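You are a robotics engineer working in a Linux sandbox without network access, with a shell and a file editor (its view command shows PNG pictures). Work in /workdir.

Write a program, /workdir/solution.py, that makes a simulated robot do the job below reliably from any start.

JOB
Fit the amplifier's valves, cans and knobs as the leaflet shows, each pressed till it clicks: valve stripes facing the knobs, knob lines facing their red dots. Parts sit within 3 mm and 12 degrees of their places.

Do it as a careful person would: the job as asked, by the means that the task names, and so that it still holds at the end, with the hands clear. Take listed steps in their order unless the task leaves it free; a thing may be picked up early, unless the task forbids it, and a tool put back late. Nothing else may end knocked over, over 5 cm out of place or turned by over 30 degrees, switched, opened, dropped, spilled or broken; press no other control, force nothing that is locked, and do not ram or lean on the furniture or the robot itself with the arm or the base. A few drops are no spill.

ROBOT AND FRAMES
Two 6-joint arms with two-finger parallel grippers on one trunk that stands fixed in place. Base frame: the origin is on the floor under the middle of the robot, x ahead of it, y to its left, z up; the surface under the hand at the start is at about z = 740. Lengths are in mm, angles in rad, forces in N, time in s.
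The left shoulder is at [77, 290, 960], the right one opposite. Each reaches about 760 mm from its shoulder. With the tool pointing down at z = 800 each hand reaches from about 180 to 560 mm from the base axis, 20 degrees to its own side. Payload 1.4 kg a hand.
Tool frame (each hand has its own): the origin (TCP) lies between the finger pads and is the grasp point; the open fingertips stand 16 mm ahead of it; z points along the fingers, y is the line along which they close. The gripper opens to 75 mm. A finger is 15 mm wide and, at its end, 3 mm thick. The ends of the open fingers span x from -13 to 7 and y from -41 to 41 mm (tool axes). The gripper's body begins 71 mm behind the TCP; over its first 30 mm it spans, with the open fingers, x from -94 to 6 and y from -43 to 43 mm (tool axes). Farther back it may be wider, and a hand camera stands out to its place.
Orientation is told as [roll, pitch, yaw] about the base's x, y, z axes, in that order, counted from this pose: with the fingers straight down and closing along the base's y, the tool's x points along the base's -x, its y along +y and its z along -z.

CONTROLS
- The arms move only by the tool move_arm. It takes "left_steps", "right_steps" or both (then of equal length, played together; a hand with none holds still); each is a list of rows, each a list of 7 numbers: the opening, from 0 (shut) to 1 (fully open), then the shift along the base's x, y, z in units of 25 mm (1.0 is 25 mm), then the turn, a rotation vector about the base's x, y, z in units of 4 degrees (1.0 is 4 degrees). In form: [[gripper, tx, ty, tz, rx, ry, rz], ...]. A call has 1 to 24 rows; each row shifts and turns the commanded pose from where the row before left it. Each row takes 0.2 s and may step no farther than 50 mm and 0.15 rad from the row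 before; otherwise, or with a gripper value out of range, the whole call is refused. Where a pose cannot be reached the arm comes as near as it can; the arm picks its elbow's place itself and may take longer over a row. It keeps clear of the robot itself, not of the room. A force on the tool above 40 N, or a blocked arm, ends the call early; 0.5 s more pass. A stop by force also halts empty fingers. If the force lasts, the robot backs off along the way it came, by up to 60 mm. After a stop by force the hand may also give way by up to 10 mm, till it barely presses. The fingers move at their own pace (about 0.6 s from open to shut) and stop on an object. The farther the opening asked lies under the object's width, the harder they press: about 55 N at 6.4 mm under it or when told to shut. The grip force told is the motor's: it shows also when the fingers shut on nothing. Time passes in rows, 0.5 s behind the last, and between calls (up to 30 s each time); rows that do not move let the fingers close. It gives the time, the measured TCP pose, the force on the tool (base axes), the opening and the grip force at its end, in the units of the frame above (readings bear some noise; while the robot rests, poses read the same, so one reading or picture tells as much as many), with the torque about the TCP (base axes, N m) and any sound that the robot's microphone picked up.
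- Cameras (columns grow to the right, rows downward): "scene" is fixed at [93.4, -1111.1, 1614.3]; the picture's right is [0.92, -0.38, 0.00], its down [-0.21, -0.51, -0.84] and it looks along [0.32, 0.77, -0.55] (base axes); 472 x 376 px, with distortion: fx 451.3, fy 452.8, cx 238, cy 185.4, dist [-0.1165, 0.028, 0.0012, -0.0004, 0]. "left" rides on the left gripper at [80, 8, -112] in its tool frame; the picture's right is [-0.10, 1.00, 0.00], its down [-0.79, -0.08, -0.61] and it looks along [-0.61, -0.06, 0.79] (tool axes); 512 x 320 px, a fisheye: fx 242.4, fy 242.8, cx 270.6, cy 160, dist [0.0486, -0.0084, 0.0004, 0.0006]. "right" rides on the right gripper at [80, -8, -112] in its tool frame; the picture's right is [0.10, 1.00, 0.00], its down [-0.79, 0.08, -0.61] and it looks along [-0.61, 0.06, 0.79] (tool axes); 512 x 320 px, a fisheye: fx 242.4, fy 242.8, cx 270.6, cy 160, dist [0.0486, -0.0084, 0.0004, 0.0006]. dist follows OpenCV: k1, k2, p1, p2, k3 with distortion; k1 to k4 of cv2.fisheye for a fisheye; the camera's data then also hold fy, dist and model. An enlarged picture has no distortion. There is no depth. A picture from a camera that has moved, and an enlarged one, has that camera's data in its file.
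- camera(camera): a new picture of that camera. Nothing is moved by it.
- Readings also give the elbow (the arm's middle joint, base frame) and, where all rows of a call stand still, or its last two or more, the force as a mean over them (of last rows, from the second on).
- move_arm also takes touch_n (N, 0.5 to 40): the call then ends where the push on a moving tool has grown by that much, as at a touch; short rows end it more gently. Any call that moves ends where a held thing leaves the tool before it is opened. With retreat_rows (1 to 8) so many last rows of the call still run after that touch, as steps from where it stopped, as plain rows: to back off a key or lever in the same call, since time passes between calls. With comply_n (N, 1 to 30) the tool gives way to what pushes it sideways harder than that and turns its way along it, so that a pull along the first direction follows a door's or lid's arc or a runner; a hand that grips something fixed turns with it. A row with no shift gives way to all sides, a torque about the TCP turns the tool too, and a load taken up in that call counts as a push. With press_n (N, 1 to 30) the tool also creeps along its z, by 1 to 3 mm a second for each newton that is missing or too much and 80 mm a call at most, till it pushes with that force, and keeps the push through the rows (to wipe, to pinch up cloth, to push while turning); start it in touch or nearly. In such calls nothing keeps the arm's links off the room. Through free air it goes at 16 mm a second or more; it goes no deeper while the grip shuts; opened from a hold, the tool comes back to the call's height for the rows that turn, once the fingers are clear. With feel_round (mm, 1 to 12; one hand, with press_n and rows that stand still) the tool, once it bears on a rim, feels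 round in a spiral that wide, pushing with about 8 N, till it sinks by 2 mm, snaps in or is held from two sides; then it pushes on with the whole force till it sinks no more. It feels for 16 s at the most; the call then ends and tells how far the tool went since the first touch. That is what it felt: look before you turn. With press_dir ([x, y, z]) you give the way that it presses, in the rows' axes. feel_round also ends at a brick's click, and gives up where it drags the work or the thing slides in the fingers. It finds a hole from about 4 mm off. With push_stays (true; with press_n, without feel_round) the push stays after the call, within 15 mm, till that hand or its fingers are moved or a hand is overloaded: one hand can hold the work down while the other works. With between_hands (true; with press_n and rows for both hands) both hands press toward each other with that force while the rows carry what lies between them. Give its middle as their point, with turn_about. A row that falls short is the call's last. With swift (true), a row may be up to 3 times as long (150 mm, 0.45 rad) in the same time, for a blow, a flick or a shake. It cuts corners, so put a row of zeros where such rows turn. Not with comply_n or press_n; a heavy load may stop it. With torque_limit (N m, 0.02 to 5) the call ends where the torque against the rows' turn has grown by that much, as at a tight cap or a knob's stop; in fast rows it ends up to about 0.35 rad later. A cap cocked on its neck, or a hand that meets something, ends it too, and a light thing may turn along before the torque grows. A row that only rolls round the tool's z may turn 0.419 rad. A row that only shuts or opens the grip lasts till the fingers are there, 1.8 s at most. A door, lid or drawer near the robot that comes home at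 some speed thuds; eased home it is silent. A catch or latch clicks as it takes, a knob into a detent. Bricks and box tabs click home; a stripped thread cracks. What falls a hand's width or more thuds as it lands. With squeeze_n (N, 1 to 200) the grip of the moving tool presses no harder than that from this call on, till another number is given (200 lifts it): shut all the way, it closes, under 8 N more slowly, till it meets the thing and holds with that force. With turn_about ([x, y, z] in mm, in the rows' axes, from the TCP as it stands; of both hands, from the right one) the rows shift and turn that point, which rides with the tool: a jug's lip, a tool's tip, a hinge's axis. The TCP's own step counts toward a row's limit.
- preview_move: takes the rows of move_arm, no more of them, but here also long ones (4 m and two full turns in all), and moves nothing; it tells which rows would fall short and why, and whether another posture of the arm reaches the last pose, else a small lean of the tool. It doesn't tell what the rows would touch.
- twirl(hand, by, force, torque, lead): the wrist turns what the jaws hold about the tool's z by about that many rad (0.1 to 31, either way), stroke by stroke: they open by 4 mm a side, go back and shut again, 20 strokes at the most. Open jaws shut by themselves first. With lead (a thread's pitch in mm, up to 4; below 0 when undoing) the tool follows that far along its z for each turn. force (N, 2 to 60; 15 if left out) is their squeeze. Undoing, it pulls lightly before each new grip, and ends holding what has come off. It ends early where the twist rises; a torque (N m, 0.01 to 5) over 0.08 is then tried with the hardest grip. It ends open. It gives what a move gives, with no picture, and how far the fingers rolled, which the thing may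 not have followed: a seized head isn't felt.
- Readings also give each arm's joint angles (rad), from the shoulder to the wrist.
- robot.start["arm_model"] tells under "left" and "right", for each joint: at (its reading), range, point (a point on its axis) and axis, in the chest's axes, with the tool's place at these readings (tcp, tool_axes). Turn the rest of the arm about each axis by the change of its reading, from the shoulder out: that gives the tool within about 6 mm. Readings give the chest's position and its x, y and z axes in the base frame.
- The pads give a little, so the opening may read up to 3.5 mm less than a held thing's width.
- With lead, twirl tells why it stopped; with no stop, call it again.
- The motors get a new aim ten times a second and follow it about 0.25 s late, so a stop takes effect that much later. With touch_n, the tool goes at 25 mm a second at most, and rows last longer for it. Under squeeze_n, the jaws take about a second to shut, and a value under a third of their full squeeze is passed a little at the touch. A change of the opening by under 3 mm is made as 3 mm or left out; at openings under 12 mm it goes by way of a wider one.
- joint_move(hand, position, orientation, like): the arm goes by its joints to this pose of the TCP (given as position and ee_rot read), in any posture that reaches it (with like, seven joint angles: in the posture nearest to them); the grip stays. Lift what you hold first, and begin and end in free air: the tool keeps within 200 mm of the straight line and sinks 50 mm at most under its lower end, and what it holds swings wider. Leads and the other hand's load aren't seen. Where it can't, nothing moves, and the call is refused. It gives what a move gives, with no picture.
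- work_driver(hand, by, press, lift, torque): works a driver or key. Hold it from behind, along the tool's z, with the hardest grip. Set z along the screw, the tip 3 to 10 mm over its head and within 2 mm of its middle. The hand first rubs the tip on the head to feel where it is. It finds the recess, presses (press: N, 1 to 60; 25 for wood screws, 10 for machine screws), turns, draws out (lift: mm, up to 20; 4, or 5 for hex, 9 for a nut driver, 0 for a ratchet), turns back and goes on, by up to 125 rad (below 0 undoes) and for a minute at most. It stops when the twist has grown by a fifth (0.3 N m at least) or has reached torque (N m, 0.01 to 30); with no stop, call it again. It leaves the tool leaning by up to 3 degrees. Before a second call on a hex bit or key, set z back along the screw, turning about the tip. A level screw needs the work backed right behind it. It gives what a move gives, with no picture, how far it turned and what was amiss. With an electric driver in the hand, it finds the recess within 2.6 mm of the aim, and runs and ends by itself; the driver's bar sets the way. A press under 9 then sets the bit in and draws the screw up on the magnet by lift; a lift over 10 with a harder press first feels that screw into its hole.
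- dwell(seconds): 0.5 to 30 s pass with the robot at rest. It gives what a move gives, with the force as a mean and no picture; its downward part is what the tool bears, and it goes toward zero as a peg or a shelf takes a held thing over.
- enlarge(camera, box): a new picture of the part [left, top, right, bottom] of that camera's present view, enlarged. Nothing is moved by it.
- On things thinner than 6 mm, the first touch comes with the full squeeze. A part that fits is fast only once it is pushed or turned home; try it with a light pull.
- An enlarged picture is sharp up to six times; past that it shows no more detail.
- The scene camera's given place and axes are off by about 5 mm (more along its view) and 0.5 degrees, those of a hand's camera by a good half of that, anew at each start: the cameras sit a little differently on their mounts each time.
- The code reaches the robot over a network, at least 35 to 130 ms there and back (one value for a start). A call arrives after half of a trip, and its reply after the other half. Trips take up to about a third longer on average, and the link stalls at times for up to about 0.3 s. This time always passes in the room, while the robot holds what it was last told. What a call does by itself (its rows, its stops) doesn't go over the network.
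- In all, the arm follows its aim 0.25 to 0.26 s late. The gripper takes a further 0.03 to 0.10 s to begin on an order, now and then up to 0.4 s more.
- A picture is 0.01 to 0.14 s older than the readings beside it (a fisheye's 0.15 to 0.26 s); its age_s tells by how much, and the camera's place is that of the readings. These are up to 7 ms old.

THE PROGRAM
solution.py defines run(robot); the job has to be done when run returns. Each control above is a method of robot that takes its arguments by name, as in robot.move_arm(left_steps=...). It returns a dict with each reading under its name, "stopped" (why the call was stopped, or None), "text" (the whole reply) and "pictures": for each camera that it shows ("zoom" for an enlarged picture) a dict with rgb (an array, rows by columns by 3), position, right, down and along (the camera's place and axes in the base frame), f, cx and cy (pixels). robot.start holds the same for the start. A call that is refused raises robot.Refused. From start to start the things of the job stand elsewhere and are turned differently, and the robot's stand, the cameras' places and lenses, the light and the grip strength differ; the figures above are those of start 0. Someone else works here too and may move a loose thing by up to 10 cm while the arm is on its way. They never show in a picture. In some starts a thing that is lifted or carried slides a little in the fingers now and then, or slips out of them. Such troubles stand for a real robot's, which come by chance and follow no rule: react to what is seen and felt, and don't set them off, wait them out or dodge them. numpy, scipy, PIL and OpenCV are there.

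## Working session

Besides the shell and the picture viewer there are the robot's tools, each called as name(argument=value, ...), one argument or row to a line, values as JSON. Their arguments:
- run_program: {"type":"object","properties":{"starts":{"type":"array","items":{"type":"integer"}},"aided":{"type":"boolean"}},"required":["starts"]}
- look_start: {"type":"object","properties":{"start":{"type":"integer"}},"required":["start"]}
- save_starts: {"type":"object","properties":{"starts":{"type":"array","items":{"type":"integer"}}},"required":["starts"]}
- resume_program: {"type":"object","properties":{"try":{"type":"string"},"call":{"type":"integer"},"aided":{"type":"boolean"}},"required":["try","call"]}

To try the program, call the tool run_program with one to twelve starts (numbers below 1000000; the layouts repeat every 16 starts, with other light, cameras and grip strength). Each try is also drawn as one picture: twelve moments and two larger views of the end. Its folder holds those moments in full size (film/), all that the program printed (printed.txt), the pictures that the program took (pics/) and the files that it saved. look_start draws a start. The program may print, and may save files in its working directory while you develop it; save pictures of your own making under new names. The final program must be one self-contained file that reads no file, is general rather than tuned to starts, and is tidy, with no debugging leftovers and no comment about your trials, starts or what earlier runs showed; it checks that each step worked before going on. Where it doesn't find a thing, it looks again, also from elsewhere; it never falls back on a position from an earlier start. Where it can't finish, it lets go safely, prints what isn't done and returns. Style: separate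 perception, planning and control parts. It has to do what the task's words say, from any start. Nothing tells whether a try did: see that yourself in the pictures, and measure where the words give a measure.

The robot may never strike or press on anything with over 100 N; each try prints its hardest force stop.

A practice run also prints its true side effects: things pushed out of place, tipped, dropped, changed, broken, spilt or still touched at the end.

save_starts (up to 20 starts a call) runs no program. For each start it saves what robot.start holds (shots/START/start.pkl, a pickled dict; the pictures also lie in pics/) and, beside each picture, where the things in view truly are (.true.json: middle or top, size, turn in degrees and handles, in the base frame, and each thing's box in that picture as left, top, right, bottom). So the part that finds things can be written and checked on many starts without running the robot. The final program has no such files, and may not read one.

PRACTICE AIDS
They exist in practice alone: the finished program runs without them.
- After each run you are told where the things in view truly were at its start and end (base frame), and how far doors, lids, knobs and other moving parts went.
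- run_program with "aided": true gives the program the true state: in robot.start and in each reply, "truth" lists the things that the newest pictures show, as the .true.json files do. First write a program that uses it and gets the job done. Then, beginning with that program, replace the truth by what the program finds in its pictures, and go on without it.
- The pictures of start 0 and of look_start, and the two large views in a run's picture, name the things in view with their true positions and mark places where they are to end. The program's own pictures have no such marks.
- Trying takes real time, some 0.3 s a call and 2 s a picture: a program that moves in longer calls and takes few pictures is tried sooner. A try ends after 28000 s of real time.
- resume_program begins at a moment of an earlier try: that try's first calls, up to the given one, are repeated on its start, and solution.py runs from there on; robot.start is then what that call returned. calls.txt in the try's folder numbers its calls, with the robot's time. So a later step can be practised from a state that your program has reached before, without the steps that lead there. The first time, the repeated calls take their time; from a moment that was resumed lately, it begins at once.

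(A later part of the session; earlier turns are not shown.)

View /workdir/view/a.png

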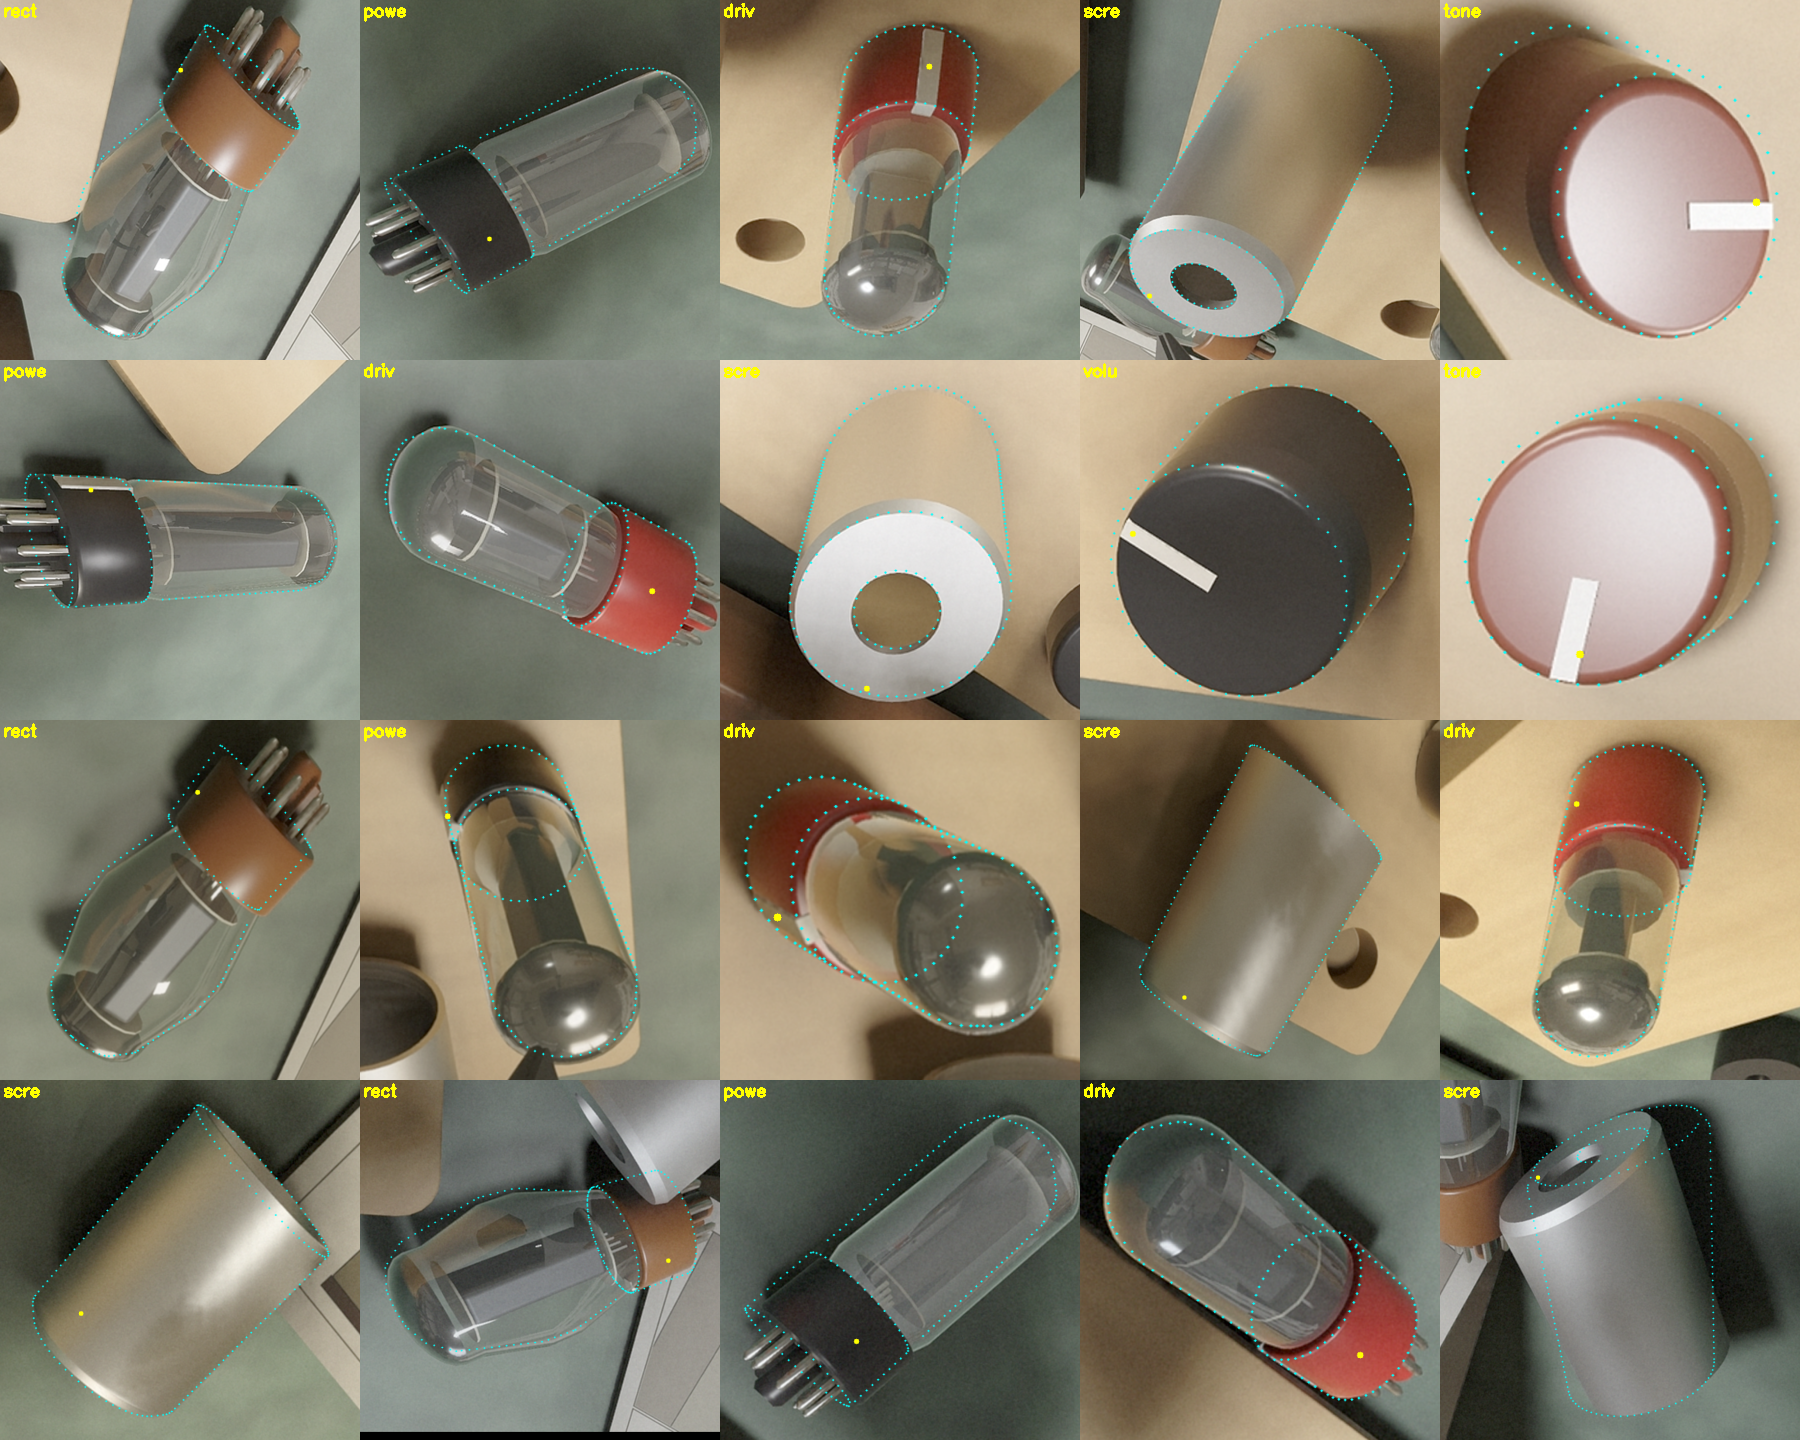

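run_program(
  starts=[32,33,34,35,36,37,38,39],
  aided=true,
)

```text
start 32: the program ran to its end; ended at 282 s after 147 calls; force stops 0; side effects: none; picture: runs/016_start32/film.png
truly, at the start (base frame, mm): valve amplifier middle [447.0, -80.0, 796.0], turned 176.0 degrees; rectifier valve middle [595.0, 136.0, 793.0], turned -55.0 degrees; power valve middle [597.0, 305.0, 755.0], turned 179.0 degrees; power valve middle [648.0, -414.0, 755.0], turned -47.0 degrees; driver valve middle [525.0, 204.0, 781.0], turned -75.0 degrees; driver valve middle [508.0, -346.0, 781.0], turned -128.0 degrees; screening can middle [463.0, 114.0, 780.0], turned 116.0 degrees; screening can middle [494.0, -260.0, 780.0], turned -43.0 degrees; tone knob middle [455.0, 170.0, 767.0], turned -50.0 degrees; volume knob middle [430.0, -319.0, 767.0], turned 99.0 degrees; tone knob middle [453.0, -375.0, 767.0], turned 175.0 degrees; valve board middle [525.0, 170.0, 749.0], turned -90.0 degrees; knob board middle [507.0, -312.0, 749.0], turned -88.0 degrees
truly, at the end (base frame, mm): valve amplifier middle [447.0, -80.0, 796.0], turned 176.0 degrees; rectifier valve middle [595.0, 136.0, 793.0], turned -55.0 degrees; power valve middle [597.0, 305.0, 755.0], turned 179.0 degrees; power valve middle [648.0, -414.0, 755.0], turned -47.0 degrees; driver valve middle [525.0, 204.0, 781.0], turned -75.0 degrees; driver valve middle [508.0, -346.0, 781.0], turned -128.0 degrees; screening can middle [463.0, 114.0, 780.0], turned 95.0 degrees; screening can middle [494.0, -260.0, 780.0], turned -43.0 degrees; tone knob middle [484.0, 180.0, 767.0], turned -56.0 degrees; volume knob middle [430.0, -319.0, 767.0], turned 99.0 degrees; tone knob middle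 [453.0, -375.0, 767.0], turned 175.0 degrees; knob board middle [507.0, -312.0, 749.0], turned -88.0 degrees; valve board middle [525.0, 170.0, 749.0], turned -90.0 degrees

start 33: the program ran to its end; ended at 287 s after 147 calls; force stops 0; side effects: none; picture: runs/016_start33/film.png
truly, at the start (base frame, mm): valve amplifier middle [523.0, 10.0, 796.0], turned -87.0 degrees; rectifier valve middle [648.0, 226.0, 759.0], turned 91.0 degrees; power valve middle [383.0, 405.0, 755.0], turned 178.0 degrees; power valve middle [633.0, -309.0, 755.0], turned -5.0 degrees; driver valve middle [525.0, 304.0, 781.0], turned -75.0 degrees; driver valve middle [506.0, -365.0, 755.0], turned -87.0 degrees; screening can middle [525.0, 236.0, 792.0], turned -90.0 degrees; screening can middle [525.0, -196.0, 792.0], turned -90.0 degrees; tone knob middle [443.0, 240.0, 767.0], turned -120.0 degrees; volume knob middle [455.0, -196.0, 767.0], turned -120.0 degrees; tone knob middle [455.0, -264.0, 767.0], turned -35.0 degrees; valve board middle [525.0, 270.0, 749.0], turned -90.0 degrees; knob board middle [525.0, -230.0, 749.0], turned -90.0 degrees
truly, at the end (base frame, mm): valve amplifier middle [523.0, 10.0, 796.0], turned -87.0 degrees; rectifier valve middle [648.0, 226.0, 759.0], turned 91.0 degrees; power valve middle [383.0, 405.0, 755.0], turned 178.0 degrees; power valve middle [633.0, -309.0, 755.0], turned -5.0 degrees; driver valve middle [525.0, 304.0, 781.0], turned -75.0 degrees; driver valve middle [506.0, -365.0, 755.0], turned -87.0 degrees; screening can middle [525.0, 236.0, 792.0], turned -90.0 degrees; screening can middle [525.0, -196.0, 792.0], turned -90.0 degrees; tone knob middle [443.0, 240.0, 767.0], turned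 -120.0 degrees; volume knob middle [455.0, -196.0, 767.0], turned -120.0 degrees; tone knob middle [455.0, -264.0, 767.0], turned -35.0 degrees; knob board middle [525.0, -230.0, 749.0], turned -90.0 degrees; valve board middle [525.0, 270.0, 749.0], turned -90.0 degrees

start 34: the program ran to its end; ended at 285 s after 147 calls; force stops 0; side effects: none; picture: runs/016_start34/film.png
truly, at the start (base frame, mm): valve amplifier middle [441.0, 1.0, 796.0], turned -3.0 degrees; rectifier valve middle [660.0, 191.0, 759.0], turned 124.0 degrees; power valve middle [566.0, 256.0, 794.0], turned -121.0 degrees; power valve middle [696.0, -375.0, 755.0], turned -78.0 degrees; driver valve middle [497.0, 270.0, 781.0], turned -86.0 degrees; driver valve middle [503.0, -306.0, 781.0], turned -134.0 degrees; screening can middle [503.0, 193.0, 780.0], turned -105.0 degrees; screening can middle [688.0, -238.0, 762.0], turned 1.0 degrees; tone knob middle [426.0, 222.0, 767.0], turned -116.0 degrees; volume knob middle [558.0, -173.0, 749.0], turned 139.0 degrees; tone knob middle [345.0, -314.0, 749.0], turned -178.0 degrees; valve board middle [491.0, 237.0, 749.0], turned -101.0 degrees; knob board middle [506.0, -273.0, 749.0], turned -94.0 degrees
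truly, at the end (base frame, mm): valve amplifier middle [441.0, 1.0, 796.0], turned -3.0 degrees; rectifier valve middle [660.0, 191.0, 759.0], turned 124.0 degrees; power valve middle [566.0, 256.0, 794.0], turned -121.0 degrees; power valve middle [696.0, -375.0, 755.0], turned -78.0 degrees; driver valve middle [497.0, 270.0, 781.0], turned -86.0 degrees; driver valve middle [503.0, -306.0, 781.0], turned -134.0 degrees; screening can middle [503.0, 193.0, 780.0], turned -105.0 degrees; screening can middle [688.0, -238.0, 762.0], turned 1.0 degrees; tone knob middle [426.0, 222.0, 767.0], turned -116.0 degrees; volume knob middle [558.0, -173.0, 749.0], turned 139.0 degrees; tone knob middle [345.0, -314.0, 749.0], turned -178.0 degrees; knob board middle [506.0, -273.0, 749.0], turned -94.0 degrees; valve board middle [491.0, 237.0, 749.0], turned -101.0 degrees

start 35: the program ran to its end; ended at 279 s after 146 calls; force stops 0; side effects: none; picture: runs/016_start35/film.png
truly, at the start (base frame, mm): valve amplifier middle [462.0, 79.0, 796.0], turned -87.0 degrees; rectifier valve middle [644.0, 299.0, 759.0], turned 116.0 degrees; power valve middle [592.0, 361.0, 794.0], turned -107.0 degrees; power valve middle [629.0, -220.0, 794.0], turned -39.0 degrees; driver valve middle [368.0, 356.0, 755.0], turned -77.0 degrees; driver valve middle [559.0, -221.0, 781.0], turned -129.0 degrees; screening can middle [509.0, 322.0, 780.0], turned 109.0 degrees; screening can middle [467.0, -144.0, 779.0], turned -18.0 degrees; tone knob middle [438.0, 272.0, 767.0], turned -75.0 degrees; volume knob middle [636.0, -143.0, 767.0], turned 95.0 degrees; tone knob middle [464.0, -228.0, 767.0], turned 76.0 degrees; valve board middle [524.0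, 323.0, 749.0], turned -87.0 degrees; knob board middle [559.0, -187.0, 749.0], turned -89.0 degrees
truly, at the end (base frame, mm): valve amplifier middle [462.0, 79.0, 796.0], turned -87.0 degrees; rectifier valve middle [644.0, 299.0, 759.0], turned 116.0 degrees; power valve middle [592.0, 361.0, 794.0], turned -107.0 degrees; power valve middle [629.0, -220.0, 794.0], turned -39.0 degrees; driver valve middle [368.0, 356.0, 755.0], turned -77.0 degrees; driver valve middle [559.0, -221.0, 781.0], turned -129.0 degrees; screening can middle [480.0, 333.0, 780.0], turned -91.0 degrees; screening can middle [467.0, -144.0, 779.0], turned -18.0 degrees; tone knob middle [438.0, 272.0, 767.0], turned -75.0 degrees; volume knob middle [636.0, -143.0, 767.0], turned 95.0 degrees; tone knob middle [464.0, -228.0, 767.0], turned 76.0 degrees; valve board middle [524.0, 323.0, 749.0], turned -87.0 degrees; knob board middle [559.0, -187.0, 749.0], turned -89.0 degrees

start 36: the program ran to its end; ended at 266 s after 142 calls; force stops 0; side effects: none; picture: runs/016_start36/film.png
truly, at the start (base frame, mm): valve amplifier middle [448.0, 38.0, 796.0], turned -4.0 degrees; rectifier valve middle [646.0, 296.0, 758.0], turned 163.0 degrees; power valve middle [595.0, 304.0, 794.0], turned -110.0 degrees; power valve middle [591.0, -261.0, 794.0], turned -40.0 degrees; driver valve middle [394.0, 347.0, 755.0], turned 151.0 degrees; driver valve middle [363.0, -212.0, 755.0], turned -95.0 degrees; screening can middle [525.0, 236.0, 792.0], turned -90.0 degrees; screening can middle [548.0, -177.0, 780.0], turned -126.0 degrees; tone knob middle [411.0, 238.0, 749.0], turned -98.0 degrees; volume knob middle [612.0, -150.0, 758.0], turned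 -180.0 degrees; tone knob middle [442.0, -339.0, 749.0], turned 89.0 degrees; valve board middle [525.0, 270.0, 749.0], turned -90.0 degrees; knob board middle [522.0, -227.0, 749.0], turned -90.0 degrees
truly, at the end (base frame, mm): valve amplifier middle [448.0, 38.0, 796.0], turned -4.0 degrees; rectifier valve middle [646.0, 296.0, 758.0], turned 163.0 degrees; power valve middle [595.0, 304.0, 794.0], turned -110.0 degrees; power valve middle [591.0, -261.0, 794.0], turned -40.0 degrees; driver valve middle [394.0, 347.0, 755.0], turned 151.0 degrees; driver valve middle [363.0, -212.0, 755.0], turned -95.0 degrees; screening can middle [525.0, 236.0, 792.0], turned -90.0 degrees; screening can middle [548.0, -177.0, 780.0], turned -126.0 degrees; tone knob middle [411.0, 238.0, 749.0], turned -98.0 degrees; volume knob middle [612.0, -150.0, 758.0], turned -180.0 degrees; tone knob middle [442.0, -339.0, 749.0], turned 89.0 degrees; knob board middle [522.0, -227.0, 749.0], turned -90.0 degrees; valve board middle [525.0, 270.0, 749.0], turned -90.0 degrees

start 37: the program ran to its end; ended at 283 s after 146 calls; force stops 0; side effects: none; picture: runs/016_start37/film.png
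truly, at the start (base frame, mm): valve amplifier middle [496.0, 12.0, 796.0], turned 173.0 degrees; rectifier valve middle [564.0, 186.0, 793.0], turned -73.0 degrees; power valve middle [585.0, 251.0, 794.0], turned -128.0 degrees; power valve middle [356.0, -257.0, 755.0], turned -89.0 degrees; driver valve middle [519.0, 272.0, 781.0], turned -93.0 degrees; driver valve middle [545.0, -403.0, 755.0], turned -178.0 degrees; screening can middle [427.0, 228.0, 780.0], turned -103.0 degrees; screening can middle [525.0, -246.0, 792.0], turned -90.0 degrees; tone knob middle [445.0, 287.0, 767.0], turned -69.0 degrees; volume knob middle [582.0, -255.0, 767.0], turned -96.0 degrees; tone knob middle [471.0, -402.0, 749.0], turned -96.0 degrees; valve board middle [508.0, 240.0, 749.0], turned -108.0 degrees; knob board middle [525.0, -280.0, 749.0], turned -90.0 degrees
truly, at the end (base frame, mm): valve amplifier middle [496.0, 12.0, 796.0], turned 173.0 degrees; rectifier valve middle [564.0, 186.0, 793.0], turned -73.0 degrees; power valve middle [585.0, 251.0, 794.0], turned -128.0 degrees; power valve middle [356.0, -257.0, 755.0], turned -89.0 degrees; driver valve middle [519.0, 272.0, 781.0], turned -93.0 degrees; driver valve middle [545.0, -403.0, 755.0], turned -178.0 degrees; screening can middle [427.0, 228.0, 780.0], turned -103.0 degrees; screening can middle [525.0, -246.0, 792.0], turned -90.0 degrees; tone knob middle [445.0, 287.0, 767.0], turned -69.0 degrees; volume knob middle [582.0, -255.0, 767.0], turned -96.0 degrees; tone knob middle [471.0, -402.0, 749.0], turned -96.0 degrees; knob board middle [525.0, -280.0, 749.0], turned -90.0 degrees; valve board middle [508.0, 240.0, 749.0], turned -108.0 degrees

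start 38: the program ran to its end; ended at 274 s after 144 calls; force stops 0; side effects: none; picture: runs/016_start38/film.png
truly, at the start (base frame, mm): valve amplifier middle [523.0, -87.0, 796.0], turned -90.0 degrees; rectifier valve middle [602.0, 141.0, 793.0], turned -63.0 degrees; power valve middle [626.0, 313.0, 755.0], turned -18.0 degrees; power valve middle [596.0, -369.0, 794.0], turned -35.0 degrees; driver valve middle [542.0, 218.0, 781.0], turned -83.0 degrees; driver valve middle [526.0, -376.0, 781.0], turned -125.0 degrees; screening can middle [512.0, 137.0, 780.0], turned -24.0 degrees; screening can middle [456.0, -345.0, 780.0], turned 19.0 degrees; tone knob middle [479.0, 204.0, 767.0], turned 142.0 degrees; volume knob middle [576.0, -290.0, 767.0], turned -71.0 degrees; tone knob middle [433.0, -405.0, 767.0], turned -27.0 degrees; knob board middle [523.0, -342.0, 749.0], turned -85.0 degrees
truly, at the end (base frame, mm): valve amplifier middle [523.0, -87.0, 796.0], turned -90.0 degrees; rectifier valve middle [602.0, 141.0, 793.0], turned -63.0 degrees; power valve middle [626.0, 313.0, 755.0], turned -18.0 degrees; power valve middle [596.0, -369.0, 794.0], turned -35.0 degrees; driver valve middle [542.0, 218.0, 781.0], turned -83.0 degrees; driver valve middle [526.0, -376.0, 781.0], turned -125.0 degrees; screening can middle [512.0, 137.0, 780.0], turned -24.0 degrees; screening can middle [456.0, -345.0, 780.0], turned 19.0 degrees; tone knob middle [479.0, 204.0, 767.0], turned 142.0 degrees; volume knob middle [576.0, -290.0, 767.0], turned -71.0 degrees; tone knob middle [433.0, -405.0, 767.0], turned -27.0 degrees; knob board middle [523.0, -342.0, 749.0], turned -85.0 degrees; valve board middle [537.0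, 184.0, 749.0], turned -98.0 degrees

start 39: the program ran to its end; ended at 276 s after 145 calls; force stops 0; side effects: none; picture: runs/016_start39/film.png
truly, at the start (base frame, mm): valve amplifier middle [443.0, 106.0, 796.0], turned 3.0 degrees; rectifier valve middle [646.0, 359.0, 758.0], turned -18.0 degrees; power valve middle [546.0, 505.0, 755.0], turned -55.0 degrees; power valve middle [674.0, -221.0, 755.0], turned 104.0 degrees; driver valve middle [534.0, 442.0, 777.0], turned -84.0 degrees; driver valve middle [524.0, -148.0, 781.0], turned -132.0 degrees; screening can middle [519.0, 317.0, 792.0], turned -92.0 degrees; screening can middle [552.0, -11.0, 761.0], turned 94.0 degrees; tone knob middle [381.0, 340.0, 749.0], turned 141.0 degrees; volume knob middle [644.0, -81.0, 749.0], turned -29.0 degrees; tone knob middle [410.0, -166.0, 749.0], turned 85.0 degrees; valve board middle [521.0, 351.0, 749.0], turned -92.0 degrees; knob board middle [525.0, -114.0, 749.0], turned -92.0 degrees
truly, at the end (base frame, mm): valve amplifier middle [443.0, 106.0, 796.0], turned 3.0 degrees; rectifier valve middle [646.0, 359.0, 758.0], turned -18.0 degrees; power valve middle [546.0, 505.0, 755.0], turned -55.0 degrees; power valve middle [674.0, -221.0, 755.0], turned 104.0 degrees; driver valve middle [534.0, 442.0, 777.0], turned -84.0 degrees; driver valve middle [524.0, -148.0, 781.0], turned -132.0 degrees; screening can middle [519.0, 317.0, 792.0], turned -92.0 degrees; screening can middle [552.0, -11.0, 761.0], turned 94.0 degrees; tone knob middle [381.0, 340.0, 749.0], turned 141.0 degrees; volume knob middle [644.0, -81.0, 749.0], turned -29.0 degrees; tone knob middle [410.0, -166.0, 749.0], turned 85.0 degrees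; valve board middle [521.0, 351.0, 749.0], turned -92.0 degrees; knob board middle [525.0, -114.0, 749.0], turned -92.0 degrees
```

```bash
cd /workdir; head -30 /tmp/mon.txt | tr '\n' '|'; for r in runs/016*; do echo $r $(cat $r/out.txt | tr '\n' ' ' | cut -c1-330); done; du -sh runs/016*32/*
```

```text
14:44:13 0 288 0.02|14:44:33 0 238 0.01|14:44:53 0 236 0.01|14:45:13 12 627 0.01|14:45:33 24 953 0.21|14:45:53 24 929 0.39|14:46:13 24 847 0.36|14:46:33 24 875 0.26|14:46:53 24 900 0.18|14:47:13 24 899 0.26|14:47:33 24 944 0.35|14:47:53 24 945 0.77|14:48:13 24 976 0.55|14:48:33 24 973 0.47|14:48:53 24 929 0.33|14:49:13 18 846 0.24|14:49:33 6 541 0.17|runs/016_start32 (60, 24.3, 5.65) (54, 4.4, 1.04) (60, 2.5, 0.55) (49, 3.4, 0.17) (65, 1.0, 0.19) (58, 0.9, 0.19) (49, 1.0, 0.08) (52, 1.5, 0.12) (51, 2.0, 0.16) (49, 15.8, 0.53) (57, 1.5, 0.22) (61, 4.5, 1.07) (53, 1.5, 0.33) (46, 1.3, 0.19) (56, 1.9, 0.29) (46, 1.1, 0.49) (42, 0.7, 0.12) (51, 0.2, 0.02)
runs/016_start33 (67, 11.0, 2.34) (60, 6.1, 1.73) (58, 5.8, 1.03) (46, 1.1, 0.42) (57, 0.3, 0.19) (57, 0.5, 0.27) (65, 1.0, 0.19) (44, 0.4, 0.02) (56, 3.3, 0.18) (58, 22.6, 2.64) (59, 2.2, 0.43) (42, 2.1, 0.62) (52, 2.9, 0.21) (59, 0.6, 0.25) (44, 0.7, 0.11) (48, 0.5, 0.03) (47, 1.4, 0.16) (47, 0.3, 0.16)
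runs/016_start34 (57, 7.7, 1.18) (58, 0.4, 0.11) (43, 4.1, 0.29) (60, 2.1, 0.46) (46, 0.7, 0.31) (55, 0.9, 0.09) (44, 0.9, 0.11) (28, 1.1, 0.09) (56, 0.6, 0.14) (59, 19.3, 3.32) (64, 3.4, 0.34) (47, 2.7, 0.85) (10, 3.4, 0.35) (63, 1.5, 0.11) (58, 2.3, 0.26) (61, 3.8, 0.48) (8, 4.2, 0.11) (29, 3.1, 0.06)
runs/016_start35 (60, 16.0, 2.87) (56, 2.2, 0.78) (61, 3.9, 0.37) (62, 3.5, 0.35) (52, 1.0, 0.08) (61, 1.1, 0.08) (40, 0.7, 0.16) (56, 0.7, 0.23) (59, 1.5, 0.11) (64, 13.9, 4.77) (65, 2.9, 0.25) (45, 5.7, 0.52) (56, 0.6, 0.39) (49, 1.3, 0.29) (56, 1.0, 0.1) (42, 0.5, 0.11) (63, 1.4, 0.17) (51, 0.9, 0.14)
runs/016_start36 (66, 19.2, 3.56) (59, 2.6, 1.22) (26, 1.3, 0.74) (61, 0.7, 0.22) (63, 1.1, 0.17) (46, 0.6, 0.14) (42, 0.6, 0.15) (64, 1.0, 0.23) (50, 0.7, 0.09) (67, 17.7, 3.85) (59, 1.6, 0.3) (56, 2.5, 0.94) (49, 1.3, 0.34) (52, 2.1, 0.28) (52, 2.6, 0.33) (48, 2.0, 0.28) (51, 0.2, 0.22) (48, 0.7, 0.16)
runs/016_start37 (62, 15.2, 3.11) (63, 5.0, 0.49) (65, 2.1, 0.39) (37, 1.8, 0.45) (63, 2.0, 0.15) (53, 1.0, 0.19) (38, 0.5, 0.16) (59, 0.6, 0.09) (48, 0.6, 0.1) (60, 24.2, 2.04) (67, 1.3, 0.43) (60, 0.9, 0.52) (43, 3.4, 0.25) (48, 1.4, 0.29) (57, 0.6, 0.18) (40, 1.3, 0.16) (55, 1.0, 0.19) (53, 0.7, 0.19)
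runs/016_start38 (64, 19.2, 3.65) (56, 1.3, 0.2) (57, 6.2, 0.76) (8, 4.7, 0.42) (6, 2.9, 0.69) (54, 2.9, 0.24) (57, 1.9, 0.06) (51, 1.8, 0.11) (8, 1.2, 0.15) (56, 18.0, 1.98) (63, 1.5, 0.27) (56, 5.1, 0.19) (57, 3.7, 0.19) (47, 2.5, 0.34) (55, 0.5, 0.21) (50, 0.8, 0.14) (50, 1.0, 0.15) (44, 2.4, 0.22)
runs/016_start39 (62, 7.4, 1.65) (65, 0.8, 0.14) (49, 4.0, 0.69) (58, 2.0, 0.19) (58, 2.0, 0.04) (39, 1.3, 0.39) (63, 1.0, 0.46) (58, 1.5, 0.12) (44, 0.9, 0.1) (67, 23.7, 6.17) (63, 3.5, 0.42) (52, 2.3, 0.84) (46, 1.7, 0.29) (50, 2.7, 0.2) (57, 0.7, 0.56) (57, 1.2, 0.17) (57, 1.0, 0.13) (38, 0.3, 0.07)
4.0K	runs/016_start32/calls.txt
5.8M	runs/016_start32/data.pkl
2.7M	runs/016_start32/film
1.4M	runs/016_start32/film.png
4.0K	runs/016_start32/log.pkl
4.0K	runs/016_start32/log2.pkl
4.0K	runs/016_start32/out.txt
24M	runs/016_start32/pics
0	runs/016_start32/printed.txt
4.0K	runs/016_start32/solution.py
```

```bash
cd /workdir; ls; ls src dev runs; wc -l src/*.py dev/*.py
```

```text
dev
pics
runs
shots
solution.py
src
start0
view
dev:
__pycache__
ba.pkl
base.py
cal_005_start1.pkl
cal_007_start13.pkl
cal_007_start2.pkl
collect.py
exp.py
fitlib.py
fits.pkl
lib.py
meas.py
mont.py
sheet.py
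t10.py
t11.py
t12.py
t2.py
t3.py
t4.py
t5.py
t6.py
t7.py
t8.py
t9.py
t_kin.py

runs:
002_start1
003_start1
005_start1
006_start1
007_start13
007_start2
008_start10
009_start10
010_start10
010_start11
011_start11
012_start11
013_start11
014_start11
015_start11
015_start6
016_start32
016_start33
016_start34
016_start35
016_start36
016_start37
016_start38
016_start39

src:
0_head.py
a_geometry.py
b_things.py
c_amplifier.py
d_parts.py
e_planning.py
f_control.py
   14 src/0_head.py
  168 src/a_geometry.py
  108 src/b_things.py
  275 src/c_amplifier.py
  137 src/d_parts.py
  194 src/e_planning.py
  127 src/f_control.py
  105 dev/base.py
   36 dev/collect.py
   86 dev/exp.py
   16 dev/fitlib.py
   26 dev/lib.py
   71 dev/meas.py
   11 dev/mont.py
   13 dev/sheet.py
   17 dev/t10.py
    7 dev/t11.py
   20 dev/t12.py
   19 dev/t2.py
   14 dev/t3.py
   68 dev/t4.py
   31 dev/t5.py
   38 dev/t6.py
   12 dev/t7.py
    5 dev/t8.py
    9 dev/t9.py
   25 dev/t_kin.py
 1652 total
```

```bash
cd /workdir; cat src/0_head.py src/a_geometry.py src/b_things.py
```

```text
"""Fits the valves, screening cans and knobs of a valve amplifier with two arms."""

import base64
import itertools
import zlib
from dataclasses import dataclass, field

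import cv2
import numpy as np
from scipy import ndimage
from scipy.optimize import least_squares
from scipy.spatial.transform import Rotation


# ======================================================================================
# Geometry and kinematics (mm, rad, base frame; a pose is a 4 x 4 matrix)
# ======================================================================================

HANDS = ("left", "right")
SIDE = {"left": 1.0, "right": -1.0}
OTHER = {"left": "right", "right": "left"}
UP = np.array([0.0, 0.0, 1.0])
TOOL_DOWN = np.diag([-1.0, 1.0, -1.0])
FULL_OPENING = 75.0
JOINT_LOW = np.array([-2.583, -1.536, 0.035, -1.536, 0.035, -2.059])
JOINT_HIGH = np.array([3.019, 2.059, 3.054, 1.536, 3.107, 2.059])
JOINT_STIFFNESS = np.array([80.0, 80.0, 80.0, 10.0, 10.0, 10.0])  # N m / rad
DEG = np.pi / 180


def turn(axis, angle):
    """Rotation matrices about the coordinate axis 0, 1 or 2."""
    angle = np.asarray(angle, float)
    i, j = (axis + 1) % 3, (axis + 2) % 3
    R = np.zeros(angle.shape + (3, 3))
    R[..., axis, axis] = 1
    R[..., i, i] = R[..., j, j] = np.cos(angle)
    R[..., j, i] = np.sin(angle)
    R[..., i, j] = -R[..., j, i]
    return R


def rotation(vector):
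    return cv2.Rodrigues(np.asarray(vector, float))[0]


def rotation_vector(R):
    return Rotation.from_matrix(R).as_rotvec()


def pose(R=np.eye(3), p=(0.0, 0.0, 0.0)):
    R, p = np.asarray(R, float), np.asarray(p, float)
    T = np.zeros(np.broadcast_shapes(R.shape[:-2], p.shape[:-1]) + (4, 4))
    T[..., :3, :3], T[..., :3, 3], T[..., 3, 3] = R, p, 1
    return T


def inverse(T):
    R = np.swapaxes(T[..., :3, :3], -1, -2)
    return pose(R, -(R @ T[..., :3, 3:])[..., 0])


def apply(T, points):
    """Points moved by a pose, or by each of several poses."""
    points = np.asarray(points, float)
    if points.ndim == 1:
        return T[..., :3, :3] @ points + T[..., :3, 3]
    return points @ np.swapaxes(T[..., :3, :3], -1, -2) + T[..., None, :3, 3]


def shifted(T, by):
    return pose(T[..., :3, :3], T[..., :3, 3] + by)


def nudged(T, x):
    """T shifted by x[:3] and turned by x[3:] along its own axes."""
    return T @ pose(rotation(x[3:6]), x[:3])


def difference(A, B):
    """The nudge that takes A to B."""
    D = inverse(A) @ B
    return np.concatenate([D[..., :3, 3], rotation_vector(D[..., :3, :3])], -1)


def distance(A, B):
    """Shift and turn between two poses."""
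    d = difference(A, B)
    return np.linalg.norm(d[..., :3], axis=-1), np.linalg.norm(d[..., 3:], axis=-1)


def straight(A, B, step, step_turn=0.1):
    """Evenly spaced poses after A up to B."""
    far, angle = distance(A, B)
    count = max(1, int(np.ceil(max(far / step, angle / step_turn))))
    d = difference(A, B)
    return np.array([nudged(A, d * k / count) for k in range(1, count + 1)])


def unit(v):
    return v / np.maximum(np.linalg.norm(v, axis=-1, keepdims=True), 1e-9)


def wrapped(angle):
    return (angle + np.pi) % (2 * np.pi) - np.pi


def along_axis(axis, origin, toward=(1.0, 0.01, 0.02)):
    """A pose with its z along axis and its x as near to `toward` as can be."""
    z = unit(np.asarray(axis, float))
    y = unit(np.cross(z, toward))
    return pose(np.stack([np.cross(y, z), y, z], -1), origin)


def arm_chain(hand, q):
    """Tool pose, joint origins and joint axes at the joint angles q (..., 6)."""
    s = SIDE[hand]
    q = np.asarray(q, float)
    turret = turn(2, -s * q[..., 0])
    upper = turret @ turn(1, q[..., 1])
    fore = upper @ turn(1, q[..., 2] - np.pi / 2)
    wrist = fore @ turn(1, q[..., 3])
    neck = wrist @ turn(2, s * (q[..., 4] - np.pi / 2))
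    flange = neck @ turn(0, -s * q[..., 5])
    points = [np.broadcast_to([60.0, 300 * s, 960.0], q.shape[:-1] + (3,))]
    for R, link in ((turret, (20, 0, 0)), (upper, (0, 0, 264)), (fore, (245, 0, 60)),
                    (wrist, (74, 0, 0)), (neck, (0, 0, 0))):
        points.append(points[-1] + R @ np.array(link, float))
    pitch = turret[..., 1]
    axes = [-s * turret[..., 2], pitch, pitch, pitch, s * wrist[..., 2], -s * neck[..., 0]]
    tool = pose(flange @ turn(1, np.pi / 2), points[-1] + flange @ np.array([166.3, 0, -44]))
    return tool, np.stack(points, -2), np.stack(axes, -2)


def forward(hand, q):
    return arm_chain(hand, q)[0]


def jacobian(hand, q):
    """The tool's shift (m) and turn for each joint, 6 x 6."""
    tool, points, axes = arm_chain(hand, q)
    return np.vstack([np.cross(axes, (tool[:3, 3] - points) / 1000).T, axes.T])


def backward(hand, T):
    """Joint angles for tool poses, and how far they keep from the arm's limits."""
    s = SIDE[hand]
    R = T[..., :3, :3]
    wrist = T[..., :3, 3] - R @ np.array([44, 0, 166.3]) - np.array([60, 300 * s, 960])
    heading = np.arctan2(wrist[..., 1], wrist[..., 0])
    R = turn(2, -heading) @ R
    pitch = wrapped(np.arctan2(-R[..., 2, 2], R[..., 0, 2]) - np.pi / 2) + np.pi / 2
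    swing = np.arcsin(np.clip(R[..., 1, 2], -1, 1))
    top = np.sin(pitch)[..., None] * R[..., 0, :] + np.cos(pitch)[..., None] * R[..., 2, :]
    roll = np.arctan2(top[..., 1], -top[..., 0])
    out = np.hypot(wrist[..., 0], wrist[..., 1]) - 20 - 74 * np.cos(pitch)
    high = wrist[..., 2] + 74 * np.sin(pitch)
    reach, upper, fore = np.hypot(out, high), 264.0, np.hypot(245, 60)
    lead = np.arccos(np.clip((upper**2 + reach**2 - fore**2) / (2 * upper * reach), -1, 1))
    bend = np.arccos(np.clip((reach**2 - upper**2 - fore**2) / (2 * upper * fore), -1, 1))
    shoulder = np.arctan2(out, high) - lead
    elbow = bend + np.arctan2(60, 245)
    q = np.stack([-s * heading, shoulder, elbow, pitch - shoulder - elbow + np.pi / 2,
                  np.pi / 2 + s * swing, -s * roll], -1)
    margin = np.minimum(np.minimum(q - JOINT_LOW, JOINT_HIGH - q).min(-1), (bend - 0.2) / 2)
    return q, margin


def weight_torques(hand, q):
    """Rough torque of the hand's own weight on the three wrist joints."""
    tool, points, axes = arm_chain(hand, q)
    lever = (apply(tool, (30, 0, -120))[..., None, :] - points) / 1000
    return np.sum(np.cross(lever, -10 * UP) * axes, -1) * [0, 0, 0, 1, 1, 1]


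def camera_mount(hand):
    """The nominal pose of a hand's camera in its tool frame."""
    along = unit(np.array([-80, -8 * SIDE[hand], 103.5]))
    right = unit(np.cross(along, UP))
    return pose(np.stack([right, np.cross(along, right), along], 1), (79.8, 7.5 * SIDE[hand], -111.6))


# ======================================================================================
# The things of the job
# ======================================================================================

TABLE_Z = 740.0
BOARD_Z = 758.0
PLATE_Z = 795.0
SOCKETS = ((0, 62), (-108, -4), (108, -4), (-40, -6), (40, -6))
DIALS = ((0, -68, 21), (-82, -70, 16.5), (82, -70, 16.5))


@dataclass(eq=False)
class Kind:
    """A turned part. Its z is its axis, with z = 0 at the face that sits on the plate,
    and its x points to its stripe or line."""
    name: str
    pieces: tuple       # the profile of each convex piece, as rows of radius and height
    rims: tuple         # (radius, height, 1 if seen from above or -1 if from below) of its other edges
    drums: tuple        # (radius, from height, to height) of cylinders that enclose it
    grips: tuple        # heights at which the fingers may hold it
    width: float        # its diameter there
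    places: tuple       # where it belongs on the plate
    facing: float       # where its x must point on the plate, or None
    hover: float        # from this height above its seat it is clear of what it goes on

    @property
    def top(self):
        return self.drums[-1][2]

    @property
    def middle(self):
        return np.array([0, 0, self.top / 2])

    @property
    def is_valve(self):
        return len(self.pieces) > 1


def valve(name, base, bulb, grips, places, hover):
    bulb = np.array(bulb, float)
    widest = bulb[:, 0].max()
    return Kind(name, (np.array([(15, 0), (15, base)], float), bulb), ((15, base, 1), (15, 0, -1)),
                ((10, -14, 0), (15.5, 0, base), (widest, base, bulb[-1, 1])),
                grips, 2 * widest, places, -np.pi / 2, hover)


def knob(name, radius, places):
    profile = np.array([(radius, 0), (radius, 17), (radius - 1, 18)], float)
    return Kind(name, (profile,), ((radius - 0.5, 17.7, 1), (radius, 0, -1), (4.5, 0, -1)), ((radius, 0, 18),),
                (5, 8, 10, 13), 2 * radius, places, np.pi / 2, 18)


RECTIFIER = valve("rectifier valve", 20, [(13.5, 20), (19.5, 42), (19.5, 52), (14.3, 75), (10, 81), (5, 83.4), (0, 84)],
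                  (43, 47, 51), SOCKETS[:1], 16)
POWER = valve("power valve", 20, [(14.7, 23), (14.7, 72), (12.7, 79), (7.4, 84.1), (0, 86)],
              (33, 44, 55, 65), SOCKETS[1:3], 16)
DRIVER = valve("driver valve", 18, [(13.5, 21), (13.5, 48), (11.7, 54), (6.8, 58.4), (0, 60)],
               (28, 35, 42), SOCKETS[3:], 26)
CAN = Kind("screening can", (np.array([(22, 0), (22, 66), (20, 69)], float),),
           ((20, 69, 1), (8.5, 69, 1), (22, 0, -1)), ((22, 0, 69),), (14, 28, 42, 56), 44, SOCKETS[3:], None, 63)
VOLUME = knob("volume knob", 17, (DIALS[0][:2],))
TONE = knob("tone knob", 12.5, (DIALS[1][:2], DIALS[2][:2]))
KINDS = (RECTIFIER, POWER, DRIVER, CAN, VOLUME, TONE)


@dataclass(eq=False)
class Solid:
    """A box, or a cylinder about its z, given by its middle and its half sizes."""
    pose: np.ndarray
    half: tuple
    round: bool = False

    def distance(self, points):
        x, y, z = np.abs(np.tensordot(self.pose[:3, :3].T, points - self.pose[:3, 3], (1, -1)))
        gaps = [np.hypot(x, y) - self.half[0]] if self.round else [x - self.half[0], y - self.half[1]]
        gaps.append(z - self.half[2])
        return np.sqrt(sum(np.maximum(gap, 0)**2 for gap in gaps)) + np.minimum(np.max(gaps, 0), 0)


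def box(T, low, high):
    low, high = np.array(low, float), np.array(high, float)
    return Solid(T @ pose(p=(low + high) / 2), (high - low) / 2)


def drum(T, radius, low, high):
    return Solid(T @ pose(p=(0, 0, (low + high) / 2)), (radius, radius, (high - low) / 2), True)


def part_solids(kind, T):
    return [drum(T, *size) for size in kind.drums]


def amplifier_solids(T):
    solids = [box(T, (-152, -101, -55), (152, 101, 0))]
    solids += [box(T, (x - 39, 37, 0), (x + 39, 97, 58)) for x in (-92.5, 92.5)]
    solids += [drum(T @ pose(p=(x, y, 0)), 19, 0, 10) for x, y in DRIVER.places]
    return solids + [drum(T @ pose(p=(x, y, 0)), 4, 0, 15) for x, y, _ in DIALS]


def board_solid(T):
    return box(T, (-65, -100, -18), (65, 100, 0))


def seat(kind, place, amplifier):
    """The pose of a part that is home."""
    return amplifier @ pose(turn(2, kind.facing or 0.0), (*place, 0))
```

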